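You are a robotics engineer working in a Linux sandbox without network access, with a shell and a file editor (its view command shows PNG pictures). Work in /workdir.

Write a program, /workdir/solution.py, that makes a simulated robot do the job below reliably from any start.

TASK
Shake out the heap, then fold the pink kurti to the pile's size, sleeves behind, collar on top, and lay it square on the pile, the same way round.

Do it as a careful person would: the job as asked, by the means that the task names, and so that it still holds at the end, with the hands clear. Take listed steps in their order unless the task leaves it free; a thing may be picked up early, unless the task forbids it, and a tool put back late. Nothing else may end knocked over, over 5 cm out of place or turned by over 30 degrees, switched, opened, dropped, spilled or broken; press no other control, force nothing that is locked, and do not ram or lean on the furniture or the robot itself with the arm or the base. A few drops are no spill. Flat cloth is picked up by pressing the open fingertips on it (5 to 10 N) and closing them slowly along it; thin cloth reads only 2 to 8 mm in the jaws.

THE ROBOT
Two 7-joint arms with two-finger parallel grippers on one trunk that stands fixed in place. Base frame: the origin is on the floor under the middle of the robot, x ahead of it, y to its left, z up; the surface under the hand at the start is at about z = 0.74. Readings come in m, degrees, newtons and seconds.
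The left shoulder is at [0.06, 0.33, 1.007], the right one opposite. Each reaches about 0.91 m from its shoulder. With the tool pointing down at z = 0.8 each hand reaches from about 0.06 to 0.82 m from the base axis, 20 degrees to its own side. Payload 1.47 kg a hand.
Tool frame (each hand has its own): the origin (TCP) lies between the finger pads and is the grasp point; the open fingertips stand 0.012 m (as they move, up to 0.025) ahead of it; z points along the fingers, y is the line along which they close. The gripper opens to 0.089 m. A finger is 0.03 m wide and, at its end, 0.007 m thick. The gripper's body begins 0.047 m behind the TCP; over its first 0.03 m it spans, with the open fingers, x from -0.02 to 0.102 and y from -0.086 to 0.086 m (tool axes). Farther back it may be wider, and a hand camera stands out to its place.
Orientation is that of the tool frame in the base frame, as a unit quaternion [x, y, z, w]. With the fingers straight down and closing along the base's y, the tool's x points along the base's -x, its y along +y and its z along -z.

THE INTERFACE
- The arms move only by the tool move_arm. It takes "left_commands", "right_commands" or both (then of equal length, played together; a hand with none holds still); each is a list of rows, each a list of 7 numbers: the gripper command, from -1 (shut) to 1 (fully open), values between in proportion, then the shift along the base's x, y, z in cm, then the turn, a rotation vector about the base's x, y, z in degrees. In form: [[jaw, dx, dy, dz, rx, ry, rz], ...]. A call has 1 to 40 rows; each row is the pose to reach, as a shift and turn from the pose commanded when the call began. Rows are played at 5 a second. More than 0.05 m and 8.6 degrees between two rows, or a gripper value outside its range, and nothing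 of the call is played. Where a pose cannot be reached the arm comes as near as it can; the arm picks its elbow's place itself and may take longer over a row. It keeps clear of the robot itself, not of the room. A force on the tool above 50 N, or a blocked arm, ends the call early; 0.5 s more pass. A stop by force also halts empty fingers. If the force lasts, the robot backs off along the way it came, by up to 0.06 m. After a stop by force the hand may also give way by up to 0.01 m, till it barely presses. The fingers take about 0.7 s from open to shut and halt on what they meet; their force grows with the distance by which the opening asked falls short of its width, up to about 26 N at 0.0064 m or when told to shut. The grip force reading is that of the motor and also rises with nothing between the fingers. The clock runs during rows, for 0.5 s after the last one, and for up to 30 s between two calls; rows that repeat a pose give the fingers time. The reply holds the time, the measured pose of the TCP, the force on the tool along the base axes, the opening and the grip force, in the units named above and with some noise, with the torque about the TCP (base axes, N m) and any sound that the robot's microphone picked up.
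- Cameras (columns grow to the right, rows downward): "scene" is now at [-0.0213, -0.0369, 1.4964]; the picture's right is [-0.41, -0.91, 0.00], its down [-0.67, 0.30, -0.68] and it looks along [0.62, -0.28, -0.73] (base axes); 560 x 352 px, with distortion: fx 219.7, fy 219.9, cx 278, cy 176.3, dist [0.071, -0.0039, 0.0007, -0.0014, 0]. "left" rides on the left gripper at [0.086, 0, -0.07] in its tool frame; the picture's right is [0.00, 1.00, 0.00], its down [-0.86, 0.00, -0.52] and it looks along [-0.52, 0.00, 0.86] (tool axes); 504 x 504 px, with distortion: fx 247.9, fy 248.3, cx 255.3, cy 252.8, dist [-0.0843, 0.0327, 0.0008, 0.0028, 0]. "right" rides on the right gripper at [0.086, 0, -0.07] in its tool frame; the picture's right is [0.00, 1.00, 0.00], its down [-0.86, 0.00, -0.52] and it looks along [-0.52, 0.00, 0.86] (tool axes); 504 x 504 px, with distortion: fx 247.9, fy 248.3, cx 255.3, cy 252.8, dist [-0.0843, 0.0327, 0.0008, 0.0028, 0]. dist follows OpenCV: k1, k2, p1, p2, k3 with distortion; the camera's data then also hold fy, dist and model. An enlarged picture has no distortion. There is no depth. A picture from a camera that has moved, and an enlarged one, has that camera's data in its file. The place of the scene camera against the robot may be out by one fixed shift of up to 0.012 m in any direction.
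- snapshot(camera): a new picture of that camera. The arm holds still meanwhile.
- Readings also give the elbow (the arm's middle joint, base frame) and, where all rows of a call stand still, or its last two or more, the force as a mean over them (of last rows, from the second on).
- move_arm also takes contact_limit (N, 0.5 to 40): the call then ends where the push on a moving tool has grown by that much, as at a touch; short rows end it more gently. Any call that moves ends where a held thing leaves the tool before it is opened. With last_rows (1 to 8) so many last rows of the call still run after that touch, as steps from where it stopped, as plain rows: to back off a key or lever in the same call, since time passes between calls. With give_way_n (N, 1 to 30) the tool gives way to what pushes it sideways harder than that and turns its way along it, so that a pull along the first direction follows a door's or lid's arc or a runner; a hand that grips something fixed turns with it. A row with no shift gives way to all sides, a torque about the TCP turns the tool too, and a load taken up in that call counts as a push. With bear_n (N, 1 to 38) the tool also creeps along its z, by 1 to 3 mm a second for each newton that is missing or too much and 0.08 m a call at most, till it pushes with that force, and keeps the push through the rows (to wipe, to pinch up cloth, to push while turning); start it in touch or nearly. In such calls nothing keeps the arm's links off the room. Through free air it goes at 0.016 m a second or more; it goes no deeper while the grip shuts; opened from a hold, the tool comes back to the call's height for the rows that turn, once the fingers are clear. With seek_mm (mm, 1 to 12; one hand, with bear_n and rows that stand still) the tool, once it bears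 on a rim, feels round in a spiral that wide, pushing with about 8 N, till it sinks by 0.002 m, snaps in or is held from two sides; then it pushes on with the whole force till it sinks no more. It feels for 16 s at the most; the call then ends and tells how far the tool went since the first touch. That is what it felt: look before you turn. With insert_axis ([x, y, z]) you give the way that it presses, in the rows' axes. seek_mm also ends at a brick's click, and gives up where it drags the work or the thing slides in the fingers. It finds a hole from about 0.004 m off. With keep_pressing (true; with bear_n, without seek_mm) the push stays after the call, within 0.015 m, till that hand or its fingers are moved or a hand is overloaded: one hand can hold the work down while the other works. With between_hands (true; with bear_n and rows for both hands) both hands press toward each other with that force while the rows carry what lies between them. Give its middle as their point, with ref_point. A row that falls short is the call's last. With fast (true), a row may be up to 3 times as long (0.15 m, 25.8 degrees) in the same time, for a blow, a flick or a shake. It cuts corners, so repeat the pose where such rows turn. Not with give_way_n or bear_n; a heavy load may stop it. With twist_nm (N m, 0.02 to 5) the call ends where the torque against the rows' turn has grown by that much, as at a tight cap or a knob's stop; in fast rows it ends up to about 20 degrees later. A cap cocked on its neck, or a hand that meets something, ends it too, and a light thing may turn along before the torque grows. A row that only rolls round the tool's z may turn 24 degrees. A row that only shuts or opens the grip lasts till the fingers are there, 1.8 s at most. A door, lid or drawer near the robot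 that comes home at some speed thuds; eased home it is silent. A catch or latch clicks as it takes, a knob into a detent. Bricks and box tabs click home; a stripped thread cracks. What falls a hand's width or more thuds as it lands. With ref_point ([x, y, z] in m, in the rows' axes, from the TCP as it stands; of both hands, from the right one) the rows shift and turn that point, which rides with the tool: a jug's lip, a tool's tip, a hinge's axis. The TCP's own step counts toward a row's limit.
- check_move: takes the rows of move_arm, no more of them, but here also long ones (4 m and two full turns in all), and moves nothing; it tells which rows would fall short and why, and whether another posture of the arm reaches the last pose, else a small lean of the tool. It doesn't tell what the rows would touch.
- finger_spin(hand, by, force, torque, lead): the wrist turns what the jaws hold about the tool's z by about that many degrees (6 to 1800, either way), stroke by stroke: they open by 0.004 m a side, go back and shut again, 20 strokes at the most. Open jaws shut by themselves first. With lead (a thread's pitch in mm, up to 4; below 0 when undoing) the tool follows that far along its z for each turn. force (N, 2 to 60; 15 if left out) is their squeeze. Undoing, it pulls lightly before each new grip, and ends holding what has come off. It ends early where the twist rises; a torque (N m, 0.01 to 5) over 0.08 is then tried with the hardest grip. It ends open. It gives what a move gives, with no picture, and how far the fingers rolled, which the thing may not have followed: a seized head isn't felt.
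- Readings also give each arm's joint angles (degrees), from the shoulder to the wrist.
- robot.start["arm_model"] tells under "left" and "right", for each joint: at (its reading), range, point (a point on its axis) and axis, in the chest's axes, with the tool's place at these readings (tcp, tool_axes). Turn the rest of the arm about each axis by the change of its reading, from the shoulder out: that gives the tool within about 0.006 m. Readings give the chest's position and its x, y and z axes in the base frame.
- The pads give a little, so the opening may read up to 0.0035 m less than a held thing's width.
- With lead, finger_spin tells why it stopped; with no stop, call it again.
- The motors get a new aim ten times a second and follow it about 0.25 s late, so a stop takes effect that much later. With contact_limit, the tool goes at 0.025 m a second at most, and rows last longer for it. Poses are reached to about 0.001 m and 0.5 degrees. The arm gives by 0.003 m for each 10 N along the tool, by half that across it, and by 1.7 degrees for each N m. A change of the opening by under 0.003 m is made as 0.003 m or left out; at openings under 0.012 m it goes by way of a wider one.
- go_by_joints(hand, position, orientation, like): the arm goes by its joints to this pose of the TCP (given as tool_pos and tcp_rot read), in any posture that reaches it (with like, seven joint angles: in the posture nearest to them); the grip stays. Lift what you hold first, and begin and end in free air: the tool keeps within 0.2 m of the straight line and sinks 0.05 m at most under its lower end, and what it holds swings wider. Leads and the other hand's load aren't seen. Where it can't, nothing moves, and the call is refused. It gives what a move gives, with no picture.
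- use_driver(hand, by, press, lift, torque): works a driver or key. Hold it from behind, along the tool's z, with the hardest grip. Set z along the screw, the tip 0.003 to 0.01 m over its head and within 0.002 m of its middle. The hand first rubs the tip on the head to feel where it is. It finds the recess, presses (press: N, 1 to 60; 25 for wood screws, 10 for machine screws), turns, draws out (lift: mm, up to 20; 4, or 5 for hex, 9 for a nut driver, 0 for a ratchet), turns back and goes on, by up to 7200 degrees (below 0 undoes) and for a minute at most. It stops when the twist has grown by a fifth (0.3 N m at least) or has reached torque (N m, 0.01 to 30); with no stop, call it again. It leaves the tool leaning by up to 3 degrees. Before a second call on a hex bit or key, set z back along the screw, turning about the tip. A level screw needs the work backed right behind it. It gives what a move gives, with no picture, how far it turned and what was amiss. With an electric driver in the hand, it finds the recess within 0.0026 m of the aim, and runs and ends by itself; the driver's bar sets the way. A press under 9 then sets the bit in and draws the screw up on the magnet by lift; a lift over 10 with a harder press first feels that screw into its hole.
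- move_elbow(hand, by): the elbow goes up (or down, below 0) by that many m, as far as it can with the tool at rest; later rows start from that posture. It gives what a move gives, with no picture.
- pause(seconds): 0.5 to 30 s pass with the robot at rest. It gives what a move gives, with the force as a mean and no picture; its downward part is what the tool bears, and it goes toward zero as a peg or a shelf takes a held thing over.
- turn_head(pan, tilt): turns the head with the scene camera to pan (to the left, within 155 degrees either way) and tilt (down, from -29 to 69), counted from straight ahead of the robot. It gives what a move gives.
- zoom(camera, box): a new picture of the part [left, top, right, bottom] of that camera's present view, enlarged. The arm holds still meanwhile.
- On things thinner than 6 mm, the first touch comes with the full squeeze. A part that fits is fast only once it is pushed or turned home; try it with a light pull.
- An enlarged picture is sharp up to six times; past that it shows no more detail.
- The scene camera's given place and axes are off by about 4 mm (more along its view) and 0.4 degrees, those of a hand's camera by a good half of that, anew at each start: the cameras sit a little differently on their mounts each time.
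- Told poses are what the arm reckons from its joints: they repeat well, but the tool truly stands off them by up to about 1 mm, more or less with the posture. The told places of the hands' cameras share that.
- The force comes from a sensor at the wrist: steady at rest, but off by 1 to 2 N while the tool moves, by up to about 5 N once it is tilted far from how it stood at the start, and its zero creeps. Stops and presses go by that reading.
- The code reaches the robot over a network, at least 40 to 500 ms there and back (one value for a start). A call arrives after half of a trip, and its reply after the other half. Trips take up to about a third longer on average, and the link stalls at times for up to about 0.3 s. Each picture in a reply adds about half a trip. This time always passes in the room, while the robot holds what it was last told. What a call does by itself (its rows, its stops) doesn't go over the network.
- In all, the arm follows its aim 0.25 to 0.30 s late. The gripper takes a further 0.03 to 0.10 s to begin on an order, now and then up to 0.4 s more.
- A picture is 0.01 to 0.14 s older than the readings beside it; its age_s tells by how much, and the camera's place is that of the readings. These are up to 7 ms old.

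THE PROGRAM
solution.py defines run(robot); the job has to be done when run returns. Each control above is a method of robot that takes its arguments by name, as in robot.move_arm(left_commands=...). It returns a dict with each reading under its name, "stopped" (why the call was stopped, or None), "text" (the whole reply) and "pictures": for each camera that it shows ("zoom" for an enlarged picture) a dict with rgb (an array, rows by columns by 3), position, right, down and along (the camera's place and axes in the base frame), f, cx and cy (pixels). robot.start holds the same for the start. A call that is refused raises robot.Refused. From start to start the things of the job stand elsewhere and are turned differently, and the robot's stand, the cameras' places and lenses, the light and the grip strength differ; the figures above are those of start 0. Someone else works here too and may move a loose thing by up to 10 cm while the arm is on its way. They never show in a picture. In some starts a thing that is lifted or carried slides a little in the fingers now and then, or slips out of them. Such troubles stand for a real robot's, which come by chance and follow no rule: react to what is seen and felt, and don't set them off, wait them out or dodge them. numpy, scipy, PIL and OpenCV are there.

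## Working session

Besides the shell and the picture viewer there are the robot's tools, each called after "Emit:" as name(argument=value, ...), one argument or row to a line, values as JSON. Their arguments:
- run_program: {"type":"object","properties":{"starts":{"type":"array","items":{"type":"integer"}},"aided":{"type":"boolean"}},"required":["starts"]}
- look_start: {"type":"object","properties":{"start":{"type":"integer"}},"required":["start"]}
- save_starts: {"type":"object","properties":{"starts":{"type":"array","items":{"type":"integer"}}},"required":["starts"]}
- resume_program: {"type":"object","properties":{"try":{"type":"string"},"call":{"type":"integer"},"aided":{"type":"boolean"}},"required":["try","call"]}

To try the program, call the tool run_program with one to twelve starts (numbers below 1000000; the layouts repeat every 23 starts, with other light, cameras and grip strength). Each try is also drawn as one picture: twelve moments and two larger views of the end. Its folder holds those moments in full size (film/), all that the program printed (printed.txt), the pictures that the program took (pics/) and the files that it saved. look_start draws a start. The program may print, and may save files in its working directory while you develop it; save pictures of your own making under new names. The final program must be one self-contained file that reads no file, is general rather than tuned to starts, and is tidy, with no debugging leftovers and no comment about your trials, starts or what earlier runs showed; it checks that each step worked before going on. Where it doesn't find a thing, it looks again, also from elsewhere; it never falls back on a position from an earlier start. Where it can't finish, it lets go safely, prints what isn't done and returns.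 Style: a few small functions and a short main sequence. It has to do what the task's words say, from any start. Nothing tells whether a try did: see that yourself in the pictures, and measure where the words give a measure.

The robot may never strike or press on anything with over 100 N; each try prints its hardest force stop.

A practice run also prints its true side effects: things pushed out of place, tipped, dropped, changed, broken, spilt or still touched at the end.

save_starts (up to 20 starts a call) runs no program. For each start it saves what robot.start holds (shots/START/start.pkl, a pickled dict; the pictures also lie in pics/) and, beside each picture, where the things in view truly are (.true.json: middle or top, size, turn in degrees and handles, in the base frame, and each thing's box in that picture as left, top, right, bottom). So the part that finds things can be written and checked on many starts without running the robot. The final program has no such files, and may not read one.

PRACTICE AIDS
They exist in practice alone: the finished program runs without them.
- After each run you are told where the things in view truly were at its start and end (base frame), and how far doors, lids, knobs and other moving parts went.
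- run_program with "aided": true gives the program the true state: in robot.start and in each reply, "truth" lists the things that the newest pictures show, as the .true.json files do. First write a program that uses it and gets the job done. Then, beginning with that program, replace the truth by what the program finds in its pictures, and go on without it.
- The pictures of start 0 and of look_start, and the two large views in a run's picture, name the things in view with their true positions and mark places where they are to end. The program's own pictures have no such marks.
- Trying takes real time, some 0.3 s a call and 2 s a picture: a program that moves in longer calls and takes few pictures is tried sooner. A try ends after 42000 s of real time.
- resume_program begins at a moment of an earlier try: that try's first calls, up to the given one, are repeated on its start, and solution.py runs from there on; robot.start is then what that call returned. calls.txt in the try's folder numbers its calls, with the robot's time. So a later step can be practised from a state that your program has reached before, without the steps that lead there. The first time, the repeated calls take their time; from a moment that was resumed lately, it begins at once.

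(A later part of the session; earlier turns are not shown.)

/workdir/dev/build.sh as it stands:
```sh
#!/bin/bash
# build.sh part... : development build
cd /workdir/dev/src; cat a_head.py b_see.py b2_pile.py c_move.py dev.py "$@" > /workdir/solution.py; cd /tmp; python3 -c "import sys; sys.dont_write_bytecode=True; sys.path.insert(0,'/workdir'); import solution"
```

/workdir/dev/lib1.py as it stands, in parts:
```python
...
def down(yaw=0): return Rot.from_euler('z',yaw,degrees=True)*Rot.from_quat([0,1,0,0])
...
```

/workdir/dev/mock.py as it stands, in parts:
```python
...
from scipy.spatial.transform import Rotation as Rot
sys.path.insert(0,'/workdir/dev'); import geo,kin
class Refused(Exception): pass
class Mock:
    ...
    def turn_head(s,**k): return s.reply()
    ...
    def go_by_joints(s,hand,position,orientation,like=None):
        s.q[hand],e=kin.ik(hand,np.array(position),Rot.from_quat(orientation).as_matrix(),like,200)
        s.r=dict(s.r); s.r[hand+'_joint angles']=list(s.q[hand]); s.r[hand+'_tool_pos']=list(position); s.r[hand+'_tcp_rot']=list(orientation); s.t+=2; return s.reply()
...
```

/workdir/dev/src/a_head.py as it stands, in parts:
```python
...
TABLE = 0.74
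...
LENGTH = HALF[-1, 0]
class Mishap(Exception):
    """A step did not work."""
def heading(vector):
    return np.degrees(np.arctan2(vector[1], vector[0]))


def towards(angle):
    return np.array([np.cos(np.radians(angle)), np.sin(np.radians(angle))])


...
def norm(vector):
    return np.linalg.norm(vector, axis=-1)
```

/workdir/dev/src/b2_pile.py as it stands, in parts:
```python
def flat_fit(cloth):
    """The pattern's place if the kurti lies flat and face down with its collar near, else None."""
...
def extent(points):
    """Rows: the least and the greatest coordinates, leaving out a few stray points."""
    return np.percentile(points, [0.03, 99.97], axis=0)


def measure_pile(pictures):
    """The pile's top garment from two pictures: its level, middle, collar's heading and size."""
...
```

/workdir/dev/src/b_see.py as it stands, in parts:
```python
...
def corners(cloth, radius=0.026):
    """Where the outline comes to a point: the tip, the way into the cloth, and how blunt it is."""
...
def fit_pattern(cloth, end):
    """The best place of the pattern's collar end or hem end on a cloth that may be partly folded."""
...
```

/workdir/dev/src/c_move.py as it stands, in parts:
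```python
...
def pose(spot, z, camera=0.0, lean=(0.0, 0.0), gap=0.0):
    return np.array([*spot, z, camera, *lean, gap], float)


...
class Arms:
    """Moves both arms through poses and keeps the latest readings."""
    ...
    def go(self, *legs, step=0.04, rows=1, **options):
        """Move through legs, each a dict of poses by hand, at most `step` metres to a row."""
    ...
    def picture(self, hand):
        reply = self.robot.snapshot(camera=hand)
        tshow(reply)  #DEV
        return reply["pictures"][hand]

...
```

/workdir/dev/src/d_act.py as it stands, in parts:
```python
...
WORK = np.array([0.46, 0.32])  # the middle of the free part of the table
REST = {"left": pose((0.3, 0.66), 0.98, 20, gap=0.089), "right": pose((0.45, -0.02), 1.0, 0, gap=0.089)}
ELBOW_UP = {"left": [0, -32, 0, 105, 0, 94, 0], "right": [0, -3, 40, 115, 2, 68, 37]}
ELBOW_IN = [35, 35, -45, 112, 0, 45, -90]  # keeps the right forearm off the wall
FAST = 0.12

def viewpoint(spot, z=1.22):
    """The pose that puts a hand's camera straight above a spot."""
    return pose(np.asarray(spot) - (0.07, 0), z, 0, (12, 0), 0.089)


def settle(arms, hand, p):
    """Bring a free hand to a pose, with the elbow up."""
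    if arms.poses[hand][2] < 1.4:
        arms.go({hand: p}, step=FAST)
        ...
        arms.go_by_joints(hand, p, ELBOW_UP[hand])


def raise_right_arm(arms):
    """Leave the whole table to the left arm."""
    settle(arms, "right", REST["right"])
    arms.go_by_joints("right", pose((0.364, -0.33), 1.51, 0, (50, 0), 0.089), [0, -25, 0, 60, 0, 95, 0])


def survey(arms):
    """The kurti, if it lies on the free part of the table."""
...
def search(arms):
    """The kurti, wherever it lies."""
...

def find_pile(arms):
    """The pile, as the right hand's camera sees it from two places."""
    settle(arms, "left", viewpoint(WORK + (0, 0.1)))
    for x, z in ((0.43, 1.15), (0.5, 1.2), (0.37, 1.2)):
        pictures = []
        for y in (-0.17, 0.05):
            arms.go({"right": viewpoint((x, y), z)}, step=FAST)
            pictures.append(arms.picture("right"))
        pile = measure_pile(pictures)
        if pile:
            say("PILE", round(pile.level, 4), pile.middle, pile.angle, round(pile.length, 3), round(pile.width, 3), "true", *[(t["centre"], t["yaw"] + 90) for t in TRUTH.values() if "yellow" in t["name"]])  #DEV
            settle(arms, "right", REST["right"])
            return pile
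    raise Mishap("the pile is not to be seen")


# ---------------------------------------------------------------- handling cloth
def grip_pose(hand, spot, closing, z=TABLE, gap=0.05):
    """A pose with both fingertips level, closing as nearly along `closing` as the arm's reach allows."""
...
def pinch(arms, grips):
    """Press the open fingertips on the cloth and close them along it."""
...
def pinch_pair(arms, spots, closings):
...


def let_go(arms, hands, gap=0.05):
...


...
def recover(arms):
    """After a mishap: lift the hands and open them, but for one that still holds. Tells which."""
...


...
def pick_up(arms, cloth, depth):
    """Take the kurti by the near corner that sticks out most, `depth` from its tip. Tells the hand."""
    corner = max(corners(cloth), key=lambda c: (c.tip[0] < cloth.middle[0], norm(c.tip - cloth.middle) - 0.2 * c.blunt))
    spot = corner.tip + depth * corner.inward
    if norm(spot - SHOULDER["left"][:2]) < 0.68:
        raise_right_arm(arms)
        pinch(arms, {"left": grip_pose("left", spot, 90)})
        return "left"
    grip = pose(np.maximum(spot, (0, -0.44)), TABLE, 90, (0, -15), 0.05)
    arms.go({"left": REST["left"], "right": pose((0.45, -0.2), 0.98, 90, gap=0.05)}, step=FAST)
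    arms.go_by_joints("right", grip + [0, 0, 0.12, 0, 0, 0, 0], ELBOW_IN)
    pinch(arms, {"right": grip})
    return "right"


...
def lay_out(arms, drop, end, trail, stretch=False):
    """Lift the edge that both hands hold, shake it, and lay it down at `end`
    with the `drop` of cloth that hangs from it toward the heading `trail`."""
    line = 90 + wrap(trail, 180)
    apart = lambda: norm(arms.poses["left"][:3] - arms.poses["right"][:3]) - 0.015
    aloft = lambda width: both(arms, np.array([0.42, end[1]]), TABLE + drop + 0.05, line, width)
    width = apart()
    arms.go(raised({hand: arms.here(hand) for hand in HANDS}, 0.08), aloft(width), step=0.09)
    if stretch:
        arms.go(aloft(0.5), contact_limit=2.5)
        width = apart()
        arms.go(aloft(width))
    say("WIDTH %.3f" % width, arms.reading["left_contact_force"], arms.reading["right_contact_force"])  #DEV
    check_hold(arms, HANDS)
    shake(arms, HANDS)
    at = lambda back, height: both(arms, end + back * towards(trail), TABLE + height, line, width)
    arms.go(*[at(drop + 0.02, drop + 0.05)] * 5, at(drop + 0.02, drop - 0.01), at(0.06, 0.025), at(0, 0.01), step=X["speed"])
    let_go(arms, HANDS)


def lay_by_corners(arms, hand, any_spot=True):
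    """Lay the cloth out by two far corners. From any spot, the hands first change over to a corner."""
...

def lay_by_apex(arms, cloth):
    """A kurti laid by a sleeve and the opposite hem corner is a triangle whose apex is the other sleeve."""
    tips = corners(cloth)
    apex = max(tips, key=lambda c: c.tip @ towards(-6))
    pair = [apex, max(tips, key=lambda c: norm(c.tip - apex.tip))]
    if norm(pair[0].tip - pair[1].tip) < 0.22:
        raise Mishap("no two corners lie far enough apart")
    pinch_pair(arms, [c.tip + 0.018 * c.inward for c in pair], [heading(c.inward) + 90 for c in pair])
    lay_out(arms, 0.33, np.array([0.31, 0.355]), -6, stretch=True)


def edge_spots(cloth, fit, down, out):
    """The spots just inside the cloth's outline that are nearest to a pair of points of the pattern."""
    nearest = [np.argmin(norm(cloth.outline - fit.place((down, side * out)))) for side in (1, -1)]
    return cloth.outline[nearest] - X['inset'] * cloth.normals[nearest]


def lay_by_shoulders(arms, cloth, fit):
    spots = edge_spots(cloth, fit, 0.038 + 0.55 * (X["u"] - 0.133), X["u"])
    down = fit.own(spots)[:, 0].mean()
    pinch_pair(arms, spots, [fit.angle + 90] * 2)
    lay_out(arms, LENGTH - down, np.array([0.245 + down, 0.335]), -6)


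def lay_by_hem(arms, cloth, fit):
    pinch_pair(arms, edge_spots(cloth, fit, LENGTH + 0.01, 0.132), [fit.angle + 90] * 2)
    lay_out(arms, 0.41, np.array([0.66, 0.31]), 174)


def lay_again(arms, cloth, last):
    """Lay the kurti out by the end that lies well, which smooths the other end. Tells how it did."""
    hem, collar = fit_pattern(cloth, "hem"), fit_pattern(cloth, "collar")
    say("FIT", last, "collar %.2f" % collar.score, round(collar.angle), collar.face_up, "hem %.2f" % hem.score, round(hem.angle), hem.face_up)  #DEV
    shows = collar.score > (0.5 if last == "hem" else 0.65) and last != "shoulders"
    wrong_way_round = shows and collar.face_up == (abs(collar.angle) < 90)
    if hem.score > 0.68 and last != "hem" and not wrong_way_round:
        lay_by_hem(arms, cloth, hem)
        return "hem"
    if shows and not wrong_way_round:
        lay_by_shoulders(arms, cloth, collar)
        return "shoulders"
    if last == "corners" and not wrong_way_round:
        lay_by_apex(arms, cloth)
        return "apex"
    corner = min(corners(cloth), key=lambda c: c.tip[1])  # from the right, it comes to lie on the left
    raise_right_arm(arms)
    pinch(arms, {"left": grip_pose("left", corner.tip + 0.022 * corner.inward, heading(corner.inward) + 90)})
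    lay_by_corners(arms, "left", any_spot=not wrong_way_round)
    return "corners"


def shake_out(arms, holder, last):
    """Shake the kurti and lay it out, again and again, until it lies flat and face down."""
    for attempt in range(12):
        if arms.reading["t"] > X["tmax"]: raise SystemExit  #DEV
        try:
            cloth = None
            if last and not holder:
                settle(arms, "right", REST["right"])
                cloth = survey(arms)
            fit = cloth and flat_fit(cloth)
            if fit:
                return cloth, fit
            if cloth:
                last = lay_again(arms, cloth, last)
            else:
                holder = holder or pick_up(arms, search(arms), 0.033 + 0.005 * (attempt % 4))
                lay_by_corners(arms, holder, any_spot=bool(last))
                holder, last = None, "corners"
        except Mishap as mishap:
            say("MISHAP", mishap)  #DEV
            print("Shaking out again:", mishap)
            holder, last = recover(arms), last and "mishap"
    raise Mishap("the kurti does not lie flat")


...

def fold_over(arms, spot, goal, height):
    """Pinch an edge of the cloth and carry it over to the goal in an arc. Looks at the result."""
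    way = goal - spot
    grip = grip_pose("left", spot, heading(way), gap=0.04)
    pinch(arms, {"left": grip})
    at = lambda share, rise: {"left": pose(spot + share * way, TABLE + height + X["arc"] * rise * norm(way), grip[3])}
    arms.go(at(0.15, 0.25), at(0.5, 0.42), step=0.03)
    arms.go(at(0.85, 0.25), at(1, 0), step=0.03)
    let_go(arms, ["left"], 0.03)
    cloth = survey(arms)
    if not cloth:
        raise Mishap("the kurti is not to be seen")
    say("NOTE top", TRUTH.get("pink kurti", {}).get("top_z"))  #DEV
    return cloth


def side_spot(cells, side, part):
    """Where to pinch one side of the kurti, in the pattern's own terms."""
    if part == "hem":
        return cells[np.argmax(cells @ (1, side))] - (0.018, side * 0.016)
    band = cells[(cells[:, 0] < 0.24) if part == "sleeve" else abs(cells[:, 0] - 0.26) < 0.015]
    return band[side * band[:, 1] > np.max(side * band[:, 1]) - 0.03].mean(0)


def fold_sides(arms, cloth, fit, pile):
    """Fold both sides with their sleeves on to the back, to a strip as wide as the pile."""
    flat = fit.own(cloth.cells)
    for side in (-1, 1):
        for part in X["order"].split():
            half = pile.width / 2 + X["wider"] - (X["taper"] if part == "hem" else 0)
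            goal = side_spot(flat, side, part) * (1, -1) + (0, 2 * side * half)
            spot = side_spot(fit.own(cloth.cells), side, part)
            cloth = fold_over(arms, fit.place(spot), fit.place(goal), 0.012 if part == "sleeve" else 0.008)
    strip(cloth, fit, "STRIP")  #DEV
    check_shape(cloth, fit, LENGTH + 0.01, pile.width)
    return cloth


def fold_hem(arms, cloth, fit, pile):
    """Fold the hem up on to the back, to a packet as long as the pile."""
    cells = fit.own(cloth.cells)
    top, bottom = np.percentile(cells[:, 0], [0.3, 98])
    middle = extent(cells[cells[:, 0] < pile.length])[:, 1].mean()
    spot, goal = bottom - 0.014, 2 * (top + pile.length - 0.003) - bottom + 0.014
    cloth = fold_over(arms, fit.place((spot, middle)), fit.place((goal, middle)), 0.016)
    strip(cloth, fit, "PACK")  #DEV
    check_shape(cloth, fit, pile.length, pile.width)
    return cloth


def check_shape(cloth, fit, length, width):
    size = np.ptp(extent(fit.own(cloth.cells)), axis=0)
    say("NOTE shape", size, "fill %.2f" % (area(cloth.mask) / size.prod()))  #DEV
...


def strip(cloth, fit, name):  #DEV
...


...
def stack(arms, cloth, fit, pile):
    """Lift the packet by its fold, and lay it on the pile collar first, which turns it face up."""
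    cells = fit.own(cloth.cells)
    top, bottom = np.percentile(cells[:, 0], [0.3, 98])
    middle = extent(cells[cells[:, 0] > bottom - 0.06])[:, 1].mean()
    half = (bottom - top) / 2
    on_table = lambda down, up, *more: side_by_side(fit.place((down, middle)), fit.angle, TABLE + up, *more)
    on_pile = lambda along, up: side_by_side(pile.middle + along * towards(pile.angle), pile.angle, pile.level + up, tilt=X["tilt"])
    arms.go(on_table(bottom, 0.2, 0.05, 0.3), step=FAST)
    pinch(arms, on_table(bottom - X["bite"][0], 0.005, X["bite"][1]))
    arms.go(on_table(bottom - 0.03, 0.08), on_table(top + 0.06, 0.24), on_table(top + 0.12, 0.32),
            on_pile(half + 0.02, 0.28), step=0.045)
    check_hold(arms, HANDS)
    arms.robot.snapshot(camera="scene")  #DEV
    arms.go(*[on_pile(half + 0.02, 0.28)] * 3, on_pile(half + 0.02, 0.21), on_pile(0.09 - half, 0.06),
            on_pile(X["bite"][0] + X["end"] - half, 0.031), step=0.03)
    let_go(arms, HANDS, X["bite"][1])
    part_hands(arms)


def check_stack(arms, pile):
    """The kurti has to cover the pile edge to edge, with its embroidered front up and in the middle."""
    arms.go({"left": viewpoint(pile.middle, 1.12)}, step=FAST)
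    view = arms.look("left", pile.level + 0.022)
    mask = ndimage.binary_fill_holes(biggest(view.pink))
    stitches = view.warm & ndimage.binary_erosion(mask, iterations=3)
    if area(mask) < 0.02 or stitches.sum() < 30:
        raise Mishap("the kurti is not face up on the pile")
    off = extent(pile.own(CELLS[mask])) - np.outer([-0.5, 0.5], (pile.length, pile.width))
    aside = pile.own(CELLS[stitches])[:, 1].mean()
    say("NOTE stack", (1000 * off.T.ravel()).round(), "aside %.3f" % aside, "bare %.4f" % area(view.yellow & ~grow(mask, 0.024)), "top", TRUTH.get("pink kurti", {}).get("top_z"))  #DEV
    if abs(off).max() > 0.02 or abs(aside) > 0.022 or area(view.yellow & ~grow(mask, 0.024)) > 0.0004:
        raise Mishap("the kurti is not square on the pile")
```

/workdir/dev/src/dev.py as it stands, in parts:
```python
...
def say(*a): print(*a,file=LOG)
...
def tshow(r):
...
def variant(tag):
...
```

Emit:
run_program(
  starts=[4,20,1,22,16,8],
  aided=true,
)

```text
start 4: the program ran to its end; ended at 142 s after 73 calls; force stops 0; side effects: none; picture: runs/017_start4/film.png
truly, at the start (base frame, m): pink kurti middle [0.69, -0.316, 0.772], its own corners (two of the hem, then the upper outer ends) [[0.668, -0.239, 0.741], [0.692, -0.308, 0.741], [0.604, -0.385, 0.741], [0.753, -0.245, 0.741]], the middle of its top edge [0.686, -0.403, 0.745], 20% lying open; folded yellow kurti middle [0.4, -0.147, 0.771], turned -59.0 degrees; folded green kurti middle [0.406, -0.142, 0.75], turned -62.0 degrees
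truly, at the end (base frame, m): pink kurti middle [0.69, -0.316, 0.772], its own corners (two of the hem, then the upper outer ends) [[0.668, -0.239, 0.741], [0.692, -0.308, 0.741], [0.604, -0.385, 0.741], [0.753, -0.245, 0.741]], the middle of its top edge [0.686, -0.403, 0.745], 20% lying open; folded yellow kurti middle [0.4, -0.147, 0.771], turned -59.0 degrees; folded green kurti middle [0.406, -0.142, 0.75], turned -62.0 degrees

start 20: the program ran to its end; ended at 150 s after 72 calls; force stops 0; side effects: none; picture: runs/017_start20/film.png
truly, at the start (base frame, m): pink kurti middle [0.674, -0.382, 0.772], its own corners (two of the hem, then the upper outer ends) [[0.671, -0.303, 0.741], [0.678, -0.375, 0.741], [0.575, -0.43, 0.741], [0.752, -0.328, 0.741]], the middle of its top edge [0.65, -0.465, 0.745], 21% lying open; folded yellow kurti middle [0.344, -0.082, 0.771], turned -95.0 degrees; folded green kurti middle [0.354, -0.084, 0.75], turned -97.0 degrees
truly, at the end (base frame, m): pink kurti middle [0.674, -0.382, 0.772], its own corners (two of the hem, then the upper outer ends) [[0.671, -0.303, 0.741], [0.678, -0.375, 0.741], [0.575, -0.43, 0.741], [0.752, -0.328, 0.741]], the middle of its top edge [0.65, -0.465, 0.745], 21% lying open; folded yellow kurti middle [0.344, -0.082, 0.771], turned -95.0 degrees; folded green kurti middle [0.354, -0.084, 0.75], turned -97.0 degrees

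start 1: the program ran to its end; ended at 156 s after 72 calls; force stops 0; side effects: none; picture: runs/017_start1/film.png
truly, at the start (base frame, m): pink kurti middle [0.675, -0.288, 0.772], its own corners (two of the hem, then the upper outer ends) [[0.676, -0.208, 0.741], [0.679, -0.281, 0.741], [0.573, -0.33, 0.741], [0.756, -0.238, 0.741]], the middle of its top edge [0.646, -0.37, 0.745], 21% lying open; folded yellow kurti middle [0.378, -0.136, 0.771], turned -80.0 degrees; folded green kurti middle [0.39, -0.124, 0.75], turned -83.0 degrees
truly, at the end (base frame, m): pink kurti middle [0.675, -0.288, 0.772], its own corners (two of the hem, then the upper outer ends) [[0.676, -0.208, 0.741], [0.679, -0.281, 0.741], [0.573, -0.33, 0.741], [0.756, -0.238, 0.741]], the middle of its top edge [0.646, -0.37, 0.745], 21% lying open; folded yellow kurti middle [0.378, -0.136, 0.771], turned -80.0 degrees; folded green kurti middle [0.39, -0.124, 0.75], turned -83.0 degrees

start 22: the program ran to its end; ended at 167 s after 71 calls; force stops 0; side effects: none; picture: runs/017_start22/film.png
truly, at the start (base frame, m): pink kurti middle [0.672, -0.329, 0.772], its own corners (two of the hem, then the upper outer ends) [[0.66, -0.25, 0.741], [0.675, -0.322, 0.741], [0.578, -0.387, 0.741], [0.743, -0.267, 0.741]], the middle of its top edge [0.657, -0.415, 0.745], 20% lying open; folded yellow kurti middle [0.396, -0.14, 0.771], turned -103.0 degrees; folded green kurti middle [0.405, -0.14, 0.75], turned -106.0 degrees
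truly, at the end (base frame, m): pink kurti middle [0.672, -0.329, 0.772], its own corners (two of the hem, then the upper outer ends) [[0.66, -0.25, 0.741], [0.675, -0.322, 0.741], [0.578, -0.387, 0.741], [0.743, -0.267, 0.741]], the middle of its top edge [0.657, -0.415, 0.745], 20% lying open; folded yellow kurti middle [0.396, -0.14, 0.771], turned -103.0 degrees; folded green kurti middle [0.405, -0.14, 0.75], turned -106.0 degrees

start 16: the program ran to its end; ended at 147 s after 70 calls; force stops 0; side effects: none; picture: runs/017_start16/film.png
truly, at the start (base frame, m): pink kurti middle [0.659, -0.266, 0.772], its own corners (two of the hem, then the upper outer ends) [[0.67, -0.187, 0.741], [0.663, -0.26, 0.741], [0.552, -0.295, 0.741], [0.745, -0.227, 0.741]], the middle of its top edge [0.619, -0.343, 0.745], 21% lying open; folded yellow kurti middle [0.409, -0.062, 0.771], turned -114.0 degrees; folded green kurti middle [0.419, -0.058, 0.75], turned -116.0 degrees
truly, at the end (base frame, m): pink kurti middle [0.659, -0.266, 0.772], its own corners (two of the hem, then the upper outer ends) [[0.67, -0.187, 0.741], [0.663, -0.26, 0.741], [0.552, -0.295, 0.741], [0.745, -0.227, 0.741]], the middle of its top edge [0.619, -0.343, 0.745], 21% lying open; folded yellow kurti middle [0.409, -0.062, 0.771], turned -114.0 degrees; folded green kurti middle [0.419, -0.058, 0.75], turned -116.0 degrees

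start 8: the program ran to its end; ended at 150 s after 73 calls; force stops 0; side effects: none; picture: runs/017_start8/film.png
truly, at the start (base frame, m): pink kurti middle [0.656, -0.368, 0.772], its own corners (two of the hem, then the upper outer ends) [[0.662, -0.289, 0.741], [0.66, -0.362, 0.741], [0.552, -0.404, 0.741], [0.739, -0.323, 0.741]], the middle of its top edge [0.623, -0.448, 0.745], 21% lying open; folded yellow kurti middle [0.449, -0.1, 0.771], turned -62.0 degrees; folded green kurti middle [0.456, -0.096, 0.75], turned -65.0 degrees
truly, at the end (base frame, m): pink kurti middle [0.656, -0.368, 0.772], its own corners (two of the hem, then the upper outer ends) [[0.662, -0.289, 0.741], [0.66, -0.362, 0.741], [0.552, -0.404, 0.741], [0.739, -0.323, 0.741]], the middle of its top edge [0.623, -0.448, 0.745], 21% lying open; folded yellow kurti middle [0.449, -0.1, 0.771], turned -62.0 degrees; folded green kurti middle [0.456, -0.096, 0.75], turned -65.0 degrees
```

```bash
cd /workdir; cat > dev/post.py <<'E'
import sys,glob,re,numpy as np
for d in sorted(glob.glob(f'runs/{sys.argv[1]}_*')):
    L=open(d+'/log.txt').read(); print(d,re.findall(r'PILE.*',L)[:1],re.findall(r'real=(\d+)',L)[-1])
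    for c in L.split('CASE')[1:]:
        R=[(eval(m[0]),np.array(m[1].split(),float)) for m in re.findall(r'^    r .* q (\[.*?\]) el \[(.*?)\]',c,re.M)]
        Lq=[eval(m) for m in re.findall(r'^    l .* q (\[.*?\]) el',c,re.M)]
        err=max(abs(np.array(m.split(),float)).max() for m in re.findall(r'err \[(.*?)\]',c))
        ts=re.findall(r'\[stack\] t=([\d.]+)',c)
        print('  ',c.split('\n')[0][:18],'ely',min(e[1] for q,e in R),'rq7',max(q[6] for q,e in R),'rq4',max(q[3] for q,e in R),'lq7',max(q[6] for q in Lq),'err',err,'dt',np.diff(np.array(ts,float)).round(1)[-1:],set(x[:70] for x in re.findall(r'!! (.*)',c)),re.findall('MISHAP.*',c))
E
python3 dev/post.py 017
```

```text
runs/017_start1 ['PILE 0.7752 [ 0.377 -0.132] 10.0 0.219 0.181 true ([0.378, -0.136, 0.771], 10.0)'] 128
    10 [-45, -10, 80, ely -0.33 rq7 164 rq4 164 lq7 162 err 2.0 dt [5.1] set() []
    0 [-45, -10, 80,  ely -0.32 rq7 164 rq4 166 lq7 167 err 1.0 dt [5.1] set() []
    10 [-20, -3, 60,  ely -0.33 rq7 163 rq4 164 lq7 160 err 1.0 dt [5.] set() []
    0 [-20, -3, 60, 1 ely -0.32 rq7 164 rq4 166 lq7 171 err 1.0 dt [4.3] set() []
    0 None ely -0.36 rq7 159 rq4 167 lq7 165 err 2.0 dt [5.] set() []
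runs/017_start16 ['PILE 0.7712 [ 0.414 -0.062] -24.0 0.219 0.182 true ([0.409, -0.062, 0.771], -24.0)'] 117
    10 [-45, -10, 80, ely -0.31 rq7 163 rq4 145 lq7 108 err 2.0 dt [5.6] set() []
    0 [-45, -10, 80,  ely -0.32 rq7 164 rq4 154 lq7 113 err 2.0 dt [5.3] set() []
    10 [-20, -3, 60,  ely -0.31 rq7 164 rq4 144 lq7 105 err 1.0 dt [4.7] set() []
    0 [-20, -3, 60, 1 ely -0.32 rq7 164 rq4 154 lq7 110 err 2.0 dt [5.2] set() []
    0 None ely -0.35 rq7 159 rq4 154 lq7 109 err 3.0 dt [5.3] set() []
runs/017_start20 ['PILE 0.7644 [ 0.343 -0.08 ] -4.0 0.221 0.183 true ([0.344, -0.082, 0.771], -5.0)'] 118
    10 [-45, -10, 80, ely -0.34 rq7 164 rq4 161 lq7 123 err 2.0 dt [4.8] set() []
    0 [-45, -10, 80,  ely -0.35 rq7 164 rq4 168 lq7 142 err 2.0 dt [4.8] set() []
    10 [-20, -3, 60,  ely -0.35 rq7 163 rq4 161 lq7 123 err 1.0 dt [4.8] set() []
    0 [-20, -3, 60, 1 ely -0.35 rq7 164 rq4 167 lq7 142 err 2.0 dt [4.8] set() []
    0 None ely -0.39 rq7 159 rq4 168 lq7 141 err 1.0 dt [4.] {'the right forearm leant on something, up to 35 N', 'hardest press of base, trunk or arm so far: 35 N'} []
runs/017_start22 ['PILE 0.7728 [ 0.396 -0.136] -13.0 0.219 0.181 true ([0.396, -0.14, 0.771], -13.0)'] 131
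    10 [-45, -10, 80, ely -0.32 rq7 164 rq4 159 lq7 123 err 2.0 dt [5.3] set() []
    0 [-45, -10, 80,  ely -0.33 rq7 164 rq4 165 lq7 136 err 2.0 dt [5.8] set() []
    10 [-20, -3, 60,  ely -0.33 rq7 164 rq4 159 lq7 118 err 2.0 dt [5.2] set() []
    0 [-20, -3, 60, 1 ely -0.33 rq7 164 rq4 165 lq7 138 err 2.0 dt [5.8] set() []
    0 None ely -0.37 rq7 160 rq4 166 lq7 134 err 2.0 dt [6.] set() []
runs/017_start4 ['PILE 0.7723 [ 0.399 -0.149] 31.0 0.218 0.18 true ([0.4, -0.147, 0.771], 31.0)'] 116
    10 [-45, -10, 80, ely -0.31 rq7 164 rq4 161 lq7 175 err 2.0 dt [4.1] set() []
    0 [-45, -10, 80,  ely -0.32 rq7 164 rq4 159 lq7 176 err 2.0 dt [4.7] set() []
    10 [-20, -3, 60,  ely -0.31 rq7 163 rq4 161 lq7 176 err 2.0 dt [4.] set() []
    0 [-20, -3, 60, 1 ely -0.31 rq7 163 rq4 158 lq7 176 err 2.0 dt [4.7] set() []
    0 None ely -0.33 rq7 159 rq4 159 lq7 175 err 2.0 dt [4.1] set() []
runs/017_start8 ['PILE 0.773 [ 0.449 -0.107] 28.0 0.217 0.18 true ([0.449, -0.1, 0.771], 28.0)'] 119
    10 [-45, -10, 80, ely -0.31 rq7 164 rq4 150 lq7 164 err 2.0 dt [4.6] set() []
    0 [-45, -10, 80,  ely -0.32 rq7 164 rq4 148 lq7 162 err 2.0 dt [5.9] set() []
    10 [-20, -3, 60,  ely -0.31 rq7 164 rq4 150 lq7 165 err 2.0 dt [5.3] set() []
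    0 [-20, -3, 60, 1 ely -0.32 rq7 164 rq4 148 lq7 162 err 2.0 dt [5.2] set() []
    0 None ely -0.32 rq7 158 rq4 149 lq7 167 err 4.0 dt [5.3] set() []
```

```bash
cd /workdir; cat > dev/edit.py <<'E'
import re
class Src:
    def __init__(s,p): s.p='/workdir/dev/src/'+p; s.s=open(s.p).read()
    def fn(s,name,new):
        i=s.s.index('def '+name+'('); j=re.search(r'\n\n\n',s.s[i:]); j=i+j.end() if j else len(s.s)
        s.s=s.s[:i]+(new.strip('\n')+'\n\n\n' if new else '')+s.s[j:]; s.save()
    def rep(s,a,b):
        assert s.s.count(a)==1,(s.s.count(a),a); s.s=s.s.replace(a,b); s.save()
    def save(s): open(s.p,'w').write(s.s.rstrip('\n')+'\n')
E
python3 - <<'E'
import sys; sys.path.insert(0,'/workdir/dev')
from edit import Src
d=Src('d_act.py')
d.fn('find_pile','''
def find_pile(arms):
    """The pile, as the left hand's camera sees it from two places."""
    raise_right_arm(arms)
    for x, z in ((0.41, 1.15), (0.5, 1.2), (0.34, 1.2)):
        pictures = []
        for y in (-0.18, 0.06):
            arms.go({"left": viewpoint((x, y), z)}, step=FAST)
            pictures.append(arms.picture("left"))
        pile = measure_pile(pictures)
        if pile:
            say("PILE", round(pile.level, 4), pile.middle, pile.angle, round(pile.length, 3), round(pile.width, 3), "true", *[(t["centre"], t["yaw"] + 90) for t in TRUTH.values() if "yellow" in t["name"]])  #DEV
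            settle(arms, "left", viewpoint(WORK))
            return pile
    raise Mishap("the pile is not to be seen")
''')
d.fn('raise_right_arm','''
def raise_right_arm(arms):
    """Leave the whole table to the left arm."""
    if arms.poses["right"][2] < 1.4:
        settle(arms, "right", REST["right"])
        arms.go_by_joints("right", pose((0.364, -0.33), 1.51, 0, (50, 0), 0.089), [0, -25, 0, 60, 0, 95, 0])
''')
d.rep('''ELBOW_IN = [35, 35, -45, 112, 0, 45, -90]  # keeps the right forearm off the wall
''','''OFF_WALL_AT_HEAP = [35, 35, -45, 112, 0, 45, -90]  # postures that keep the right forearm off the wall
OFF_WALL_AT_PILE = [-45, -10, 80, 115, 2, 68, 37]
''')
d.rep('0, 0, 0, 0], ELBOW_IN)','0, 0, 0, 0], OFF_WALL_AT_HEAP)')
d.rep('''    arms.go(on_table(bottom, 0.2, 0.05, 0.3), step=FAST)
''','''    arms.go_by_joints("right", REST["right"], OFF_WALL_AT_PILE)
    arms.go(on_table(bottom, 0.2, 0.05, 0.3), step=FAST)
''')
d.rep('tilt=X["tilt"]','tilt=5')
d.rep('''    arms.go(*[at(drop + 0.02, drop + 0.05)] * 5, at(drop + 0.02, drop - 0.01), at(0.06, 0.025), at(0, 0.01), step=X["speed"])
''','''    back = drop + (0.02 if stretch else X["back"])
    arms.go(*[at(back, drop + 0.05)] * 5, at(back, drop + (-0.01 if stretch else X["touch"])), at(0.06, 0.025), at(0, 0.01), step=0.06)
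''')
d.fn('lay_by_apex','''
def lay_by_cuffs(arms, cloth, fit):
    tips = corners(cloth)
    pair = [min(tips, key=lambda c: norm(c.tip - fit.place((0.147, side * 0.225)))) for side in (1, -1)]
    if norm(pair[0].tip - pair[1].tip) < 0.22:
        raise Mishap("the cuffs do not lie apart")
    pinch_pair(arms, [c.tip + 0.018 * c.inward for c in pair], [heading(c.inward) + 90 for c in pair])
    lay_out(arms, 0.33, np.array([0.31, 0.355]), -6, stretch=True)
''')
d.fn('edge_spots',''); d.fn('lay_by_shoulders','')
d.fn('lay_by_hem','''
def lay_by_hem(arms, cloth, fit):
    nearest = [np.argmin(norm(cloth.outline - fit.place((LENGTH + 0.01, side * 0.132)))) for side in (1, -1)]
    pinch_pair(arms, cloth.outline[nearest] - X["inset"] * cloth.normals[nearest], [fit.angle + 90] * 2)
    lay_out(arms, 0.41, np.array([0.64 + X["back"], 0.31]), 174)
''')
d.fn('lay_again','''
def lay_again(arms, cloth, lays):
    """Lay the kurti out by the end that lies well, which smooths the other end. Tells how it did."""
    hem, collar = fit_pattern(cloth, "hem"), fit_pattern(cloth, "collar")
    say("FIT", lays[-1], "collar %.2f" % collar.score, round(collar.angle), collar.face_up, "hem %.2f" % hem.score, round(hem.angle), hem.face_up)  #DEV
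    wrong_way_round = collar.score > 0.55 and collar.face_up == (abs(collar.angle) < 90)
    if hem.score > 0.74 and lays[-3:] != ["hem"] * 3 and not wrong_way_round:
        lay_by_hem(arms, cloth, hem)
        return "hem"
    if collar.score > 0.45 and lays[-1] not in ("cuffs", "mishap") and not wrong_way_round:
        lay_by_cuffs(arms, cloth, collar)
        return "cuffs"
    corner = min(corners(cloth), key=lambda c: c.tip[1])  # from the right, it comes to lie on the left
    raise_right_arm(arms)
    pinch(arms, {"left": grip_pose("left", corner.tip + 0.022 * corner.inward, heading(corner.inward) + 90)})
    lay_by_corners(arms, "left", any_spot=not wrong_way_round)
    return "corners"
''')
d.fn('shake_out','''
def shake_out(arms, holder, lays):
    """Shake the kurti and lay it out, again and again, until it lies flat and face down."""
    for attempt in range(12):
        if arms.reading["t"] > X["tmax"]: raise SystemExit  #DEV
        try:
            cloth = None
            if lays and not holder:
                settle(arms, "right", REST["right"])
                cloth = survey(arms)
            fit = cloth and flat_fit(cloth)
            if fit:
                return cloth, fit
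            if cloth:
                lays.append(lay_again(arms, cloth, lays))
            else:
                holder = holder or pick_up(arms, search(arms), 0.033 + 0.005 * (attempt % 4))
                lay_by_corners(arms, holder, any_spot=bool(lays))
                holder = None
                lays.append("corners")
        except Mishap as mishap:
            say("MISHAP", mishap)  #DEV
            print("Shaking out again:", mishap)
            holder = recover(arms)
            lays += ["mishap"] * bool(lays)
    raise Mishap("the kurti does not lie flat")
''')
d.fn('fold_over','''
def fold_over(arms, spot, goal, height, gap=0.04):
    """Pinch an edge of the cloth and carry it over to the goal in an arc. Looks at the result."""
    way = goal - spot
    grip = grip_pose("left", spot, heading(way), gap=gap)
    pinch(arms, {"left": grip})
    at = lambda share, rise: {"left": pose(spot + share * way, TABLE + height + X["arc"] * rise * norm(way), grip[3])}
    arms.go(at(0.15, 0.25), at(0.5, 0.42), step=0.03)
    arms.go(at(0.85, 0.25), at(1, 0), step=0.03)
    let_go(arms, ["left"], 0.03)
    cloth = survey(arms)
    if not cloth:
        raise Mishap("the kurti is not to be seen")
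    say("NOTE top", TRUTH.get("pink kurti", {}).get("top_z"))  #DEV
    return cloth
''')
d.fn('side_spot','''
def side_spot(cells, side, part):
    """Where to pinch one side of the kurti, in the pattern's own terms, and how far out that part lies."""
    band = cells[cells[:, 0] < 0.24] if part == "sleeve" else cells[cells[:, 0] > 0.33]
    out = np.max(side * band[:, 1])
    if part == "hem":
        return band[np.argmax(band @ (1, side))] - (0.018, side * 0.016), out
    return band[side * band[:, 1] > out - 0.03].mean(0), out
''')
d.fn('fold_sides','''
def fold_sides(arms, cloth, fit, pile):
    """Fold both sides with their sleeves on to the back, to a strip as wide as the pile and a little
    narrower at the hem. What still sticks out is folded again."""
    half = pile.width / 2 + X["wider"]
    for side in (-1, 1):
        for part in X["order"].split() * 2:
            spot, out = side_spot(fit.own(cloth.cells), side, part)
            if out > half + (0.004 if part == "hem" else 0.014):
                crease = side * (half - X["taper"] * (part == "hem"))
                goal = np.array([spot[0], spot[1] - side * max(2 * abs(spot[1] - crease), 0.04)])
                say("NOTE", part[0] + str(side), "%.3f" % out)  #DEV
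                cloth = fold_over(arms, fit.place(spot), fit.place(goal), 0.012 if part == "sleeve" else 0.008)
    strip(cloth, fit, "STRIP")  #DEV
    check_shape(cloth, fit, LENGTH + 0.01, pile.width)
    return cloth
''')
d.fn('fold_hem','''
def fold_hem(arms, cloth, fit, pile):
    """Fold the hem up on to the back, to a packet as long as the pile."""
    cells = fit.own(cloth.cells)
    top, bottom = np.percentile(cells[:, 0], [0.3, 98])
    middle = extent(cells[cells[:, 0] < pile.length])[:, 1].mean()
    across = extent(cells[cells[:, 0] > bottom - 0.05])[:, 1].mean()
    spot = cells[abs(cells[:, 1] - across) < 0.015, 0].max() - X["hem"]
    goal = 2 * (top + pile.length + 0.002) - spot
    cloth = fold_over(arms, fit.place((spot, across)), fit.place((goal, middle)), 0.016, gap=0.05)
    strip(cloth, fit, "PACK")  #DEV
    check_shape(cloth, fit, pile.length, pile.width)
    return cloth
''')
d.rep('''    arms.go({"left": viewpoint(pile.middle, 1.12)}, step=FAST)
''','''    raise_right_arm(arms)
    arms.go({"left": viewpoint(pile.middle, 1.12)}, step=FAST)
''')
E
cat > dev/src/e18.py <<'E'


def run(robot):
    v=variant('e18'); arms=Arms(robot); tshow(robot.start); robot.turn_head(pan=0,tilt=50)
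    X.update(inset=[0.014,0.01][v//2%2],back=[0.02,0.04][v%2],touch=[-0.01,0.02][v%2],order=['hem sleeve','hem sleeve','sleeve hem'][v//4],arc=1,
             wider=0.005,taper=[0.012,0.02,0.02][v%3],hem=[0.018,0.024][v//2%2],bite=[(0.014,0.05),(0.022,0.06)][(v+v//4)%2],end=0.003,tol=0.05,tmax=200); say('X',X)
    try:
        cloth,fit=shake_out(arms,None,[])
        pile=find_pile(arms)
        cloth=fold_hem(arms,fold_sides(arms,cloth,fit,pile),fit,pile)
        pile=find_pile(arms)
        stack(arms,cloth,fit,pile)
        try: check_stack(arms,pile)
        except Mishap as e: say('MISHAP end',e)
        if v%3==0:
            for along in (0.0,-0.075):
                p=pose(pile.middle+along*towards(pile.angle),pile.level+0.075,pile.angle,gap=0.08)
                arms.go({'left':p}); arms.go({'left':p-[0,0,0.06,0,0,0,0]},contact_limit=6); say('NOTE press %.3f'%arms.poses['left'][2]); arms.go({'left':p+[0,0,0.03,0,0,0,0]})
            check_stack(arms,pile)
    except Mishap as e: say('MISHAP end',e)
    except SystemExit: say('MISHAP time')
    except Exception: say('CRASH',traceback.format_exc())
E
dev/build.sh d_act.py e18.py; python3 dev/mock.py 0 7 | cut -c1-150 | awk '!/^(WALL|REACH)/ || n++<5' | head -40; rm -rf /tmp/var/e18_*
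```

```text
FLAT 141 [0.78  0.786 0.    0.   ] body 0.538 out -0.246 0.217 st 0
FIT corners collar 0.41 139 False hem 0.72 -31 False
FLAT -5 [0.825 0.411 0.524 0.   ] body 0.715 out -0.243 0.252 st 0
FIT corners collar 0.33 1 False hem 0.98 -6 False
FLAT -6 [0.975 0.981 0.97  0.981] body 1.000 out -0.248 0.248 st 0
PILE 0.7818 [ 0.389 -0.076] 9.0 0.232 0.193 true ([0.389, -0.077, 0.771], 9.0)
NOTE s-1 0.248
NOTE s-1 0.248
NOTE shape [0.432 0.193] fill 0.99
NOTE shape [0.228 0.194] fill 0.99
PILE 0.7818 [ 0.389 -0.076] 9.0 0.232 0.193 true ([0.389, -0.077, 0.771], 9.0)
MISHAP end the kurti is not face up on the pile
MISHAP end the kurti is not face up on the pile
FLAT 141 [0.78  0.786 0.    0.   ] body 0.538 out -0.246 0.217 st 0
FIT corners collar 0.41 139 False hem 0.72 -31 False
FLAT -5 [0.825 0.411 0.524 0.   ] body 0.715 out -0.243 0.252 st 0
FIT corners collar 0.33 1 False hem 0.98 -6 False
FLAT -6 [0.975 0.981 0.97  0.981] body 1.000 out -0.248 0.248 st 0
PILE 0.7819 [ 0.426 -0.098] 29.0 0.232 0.192 true ([0.425, -0.099, 0.771], 29.0)
NOTE s-1 0.248
NOTE s-1 0.248
NOTE shape [0.432 0.193] fill 0.99
NOTE shape [0.228 0.194] fill 0.99
PILE 0.7819 [ 0.426 -0.098] 29.0 0.232 0.192 true ([0.425, -0.099, 0.771], 29.0)
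MISHAP end the kurti is not face up on the pile
variant 0 t 247
variant 7 t 239
```

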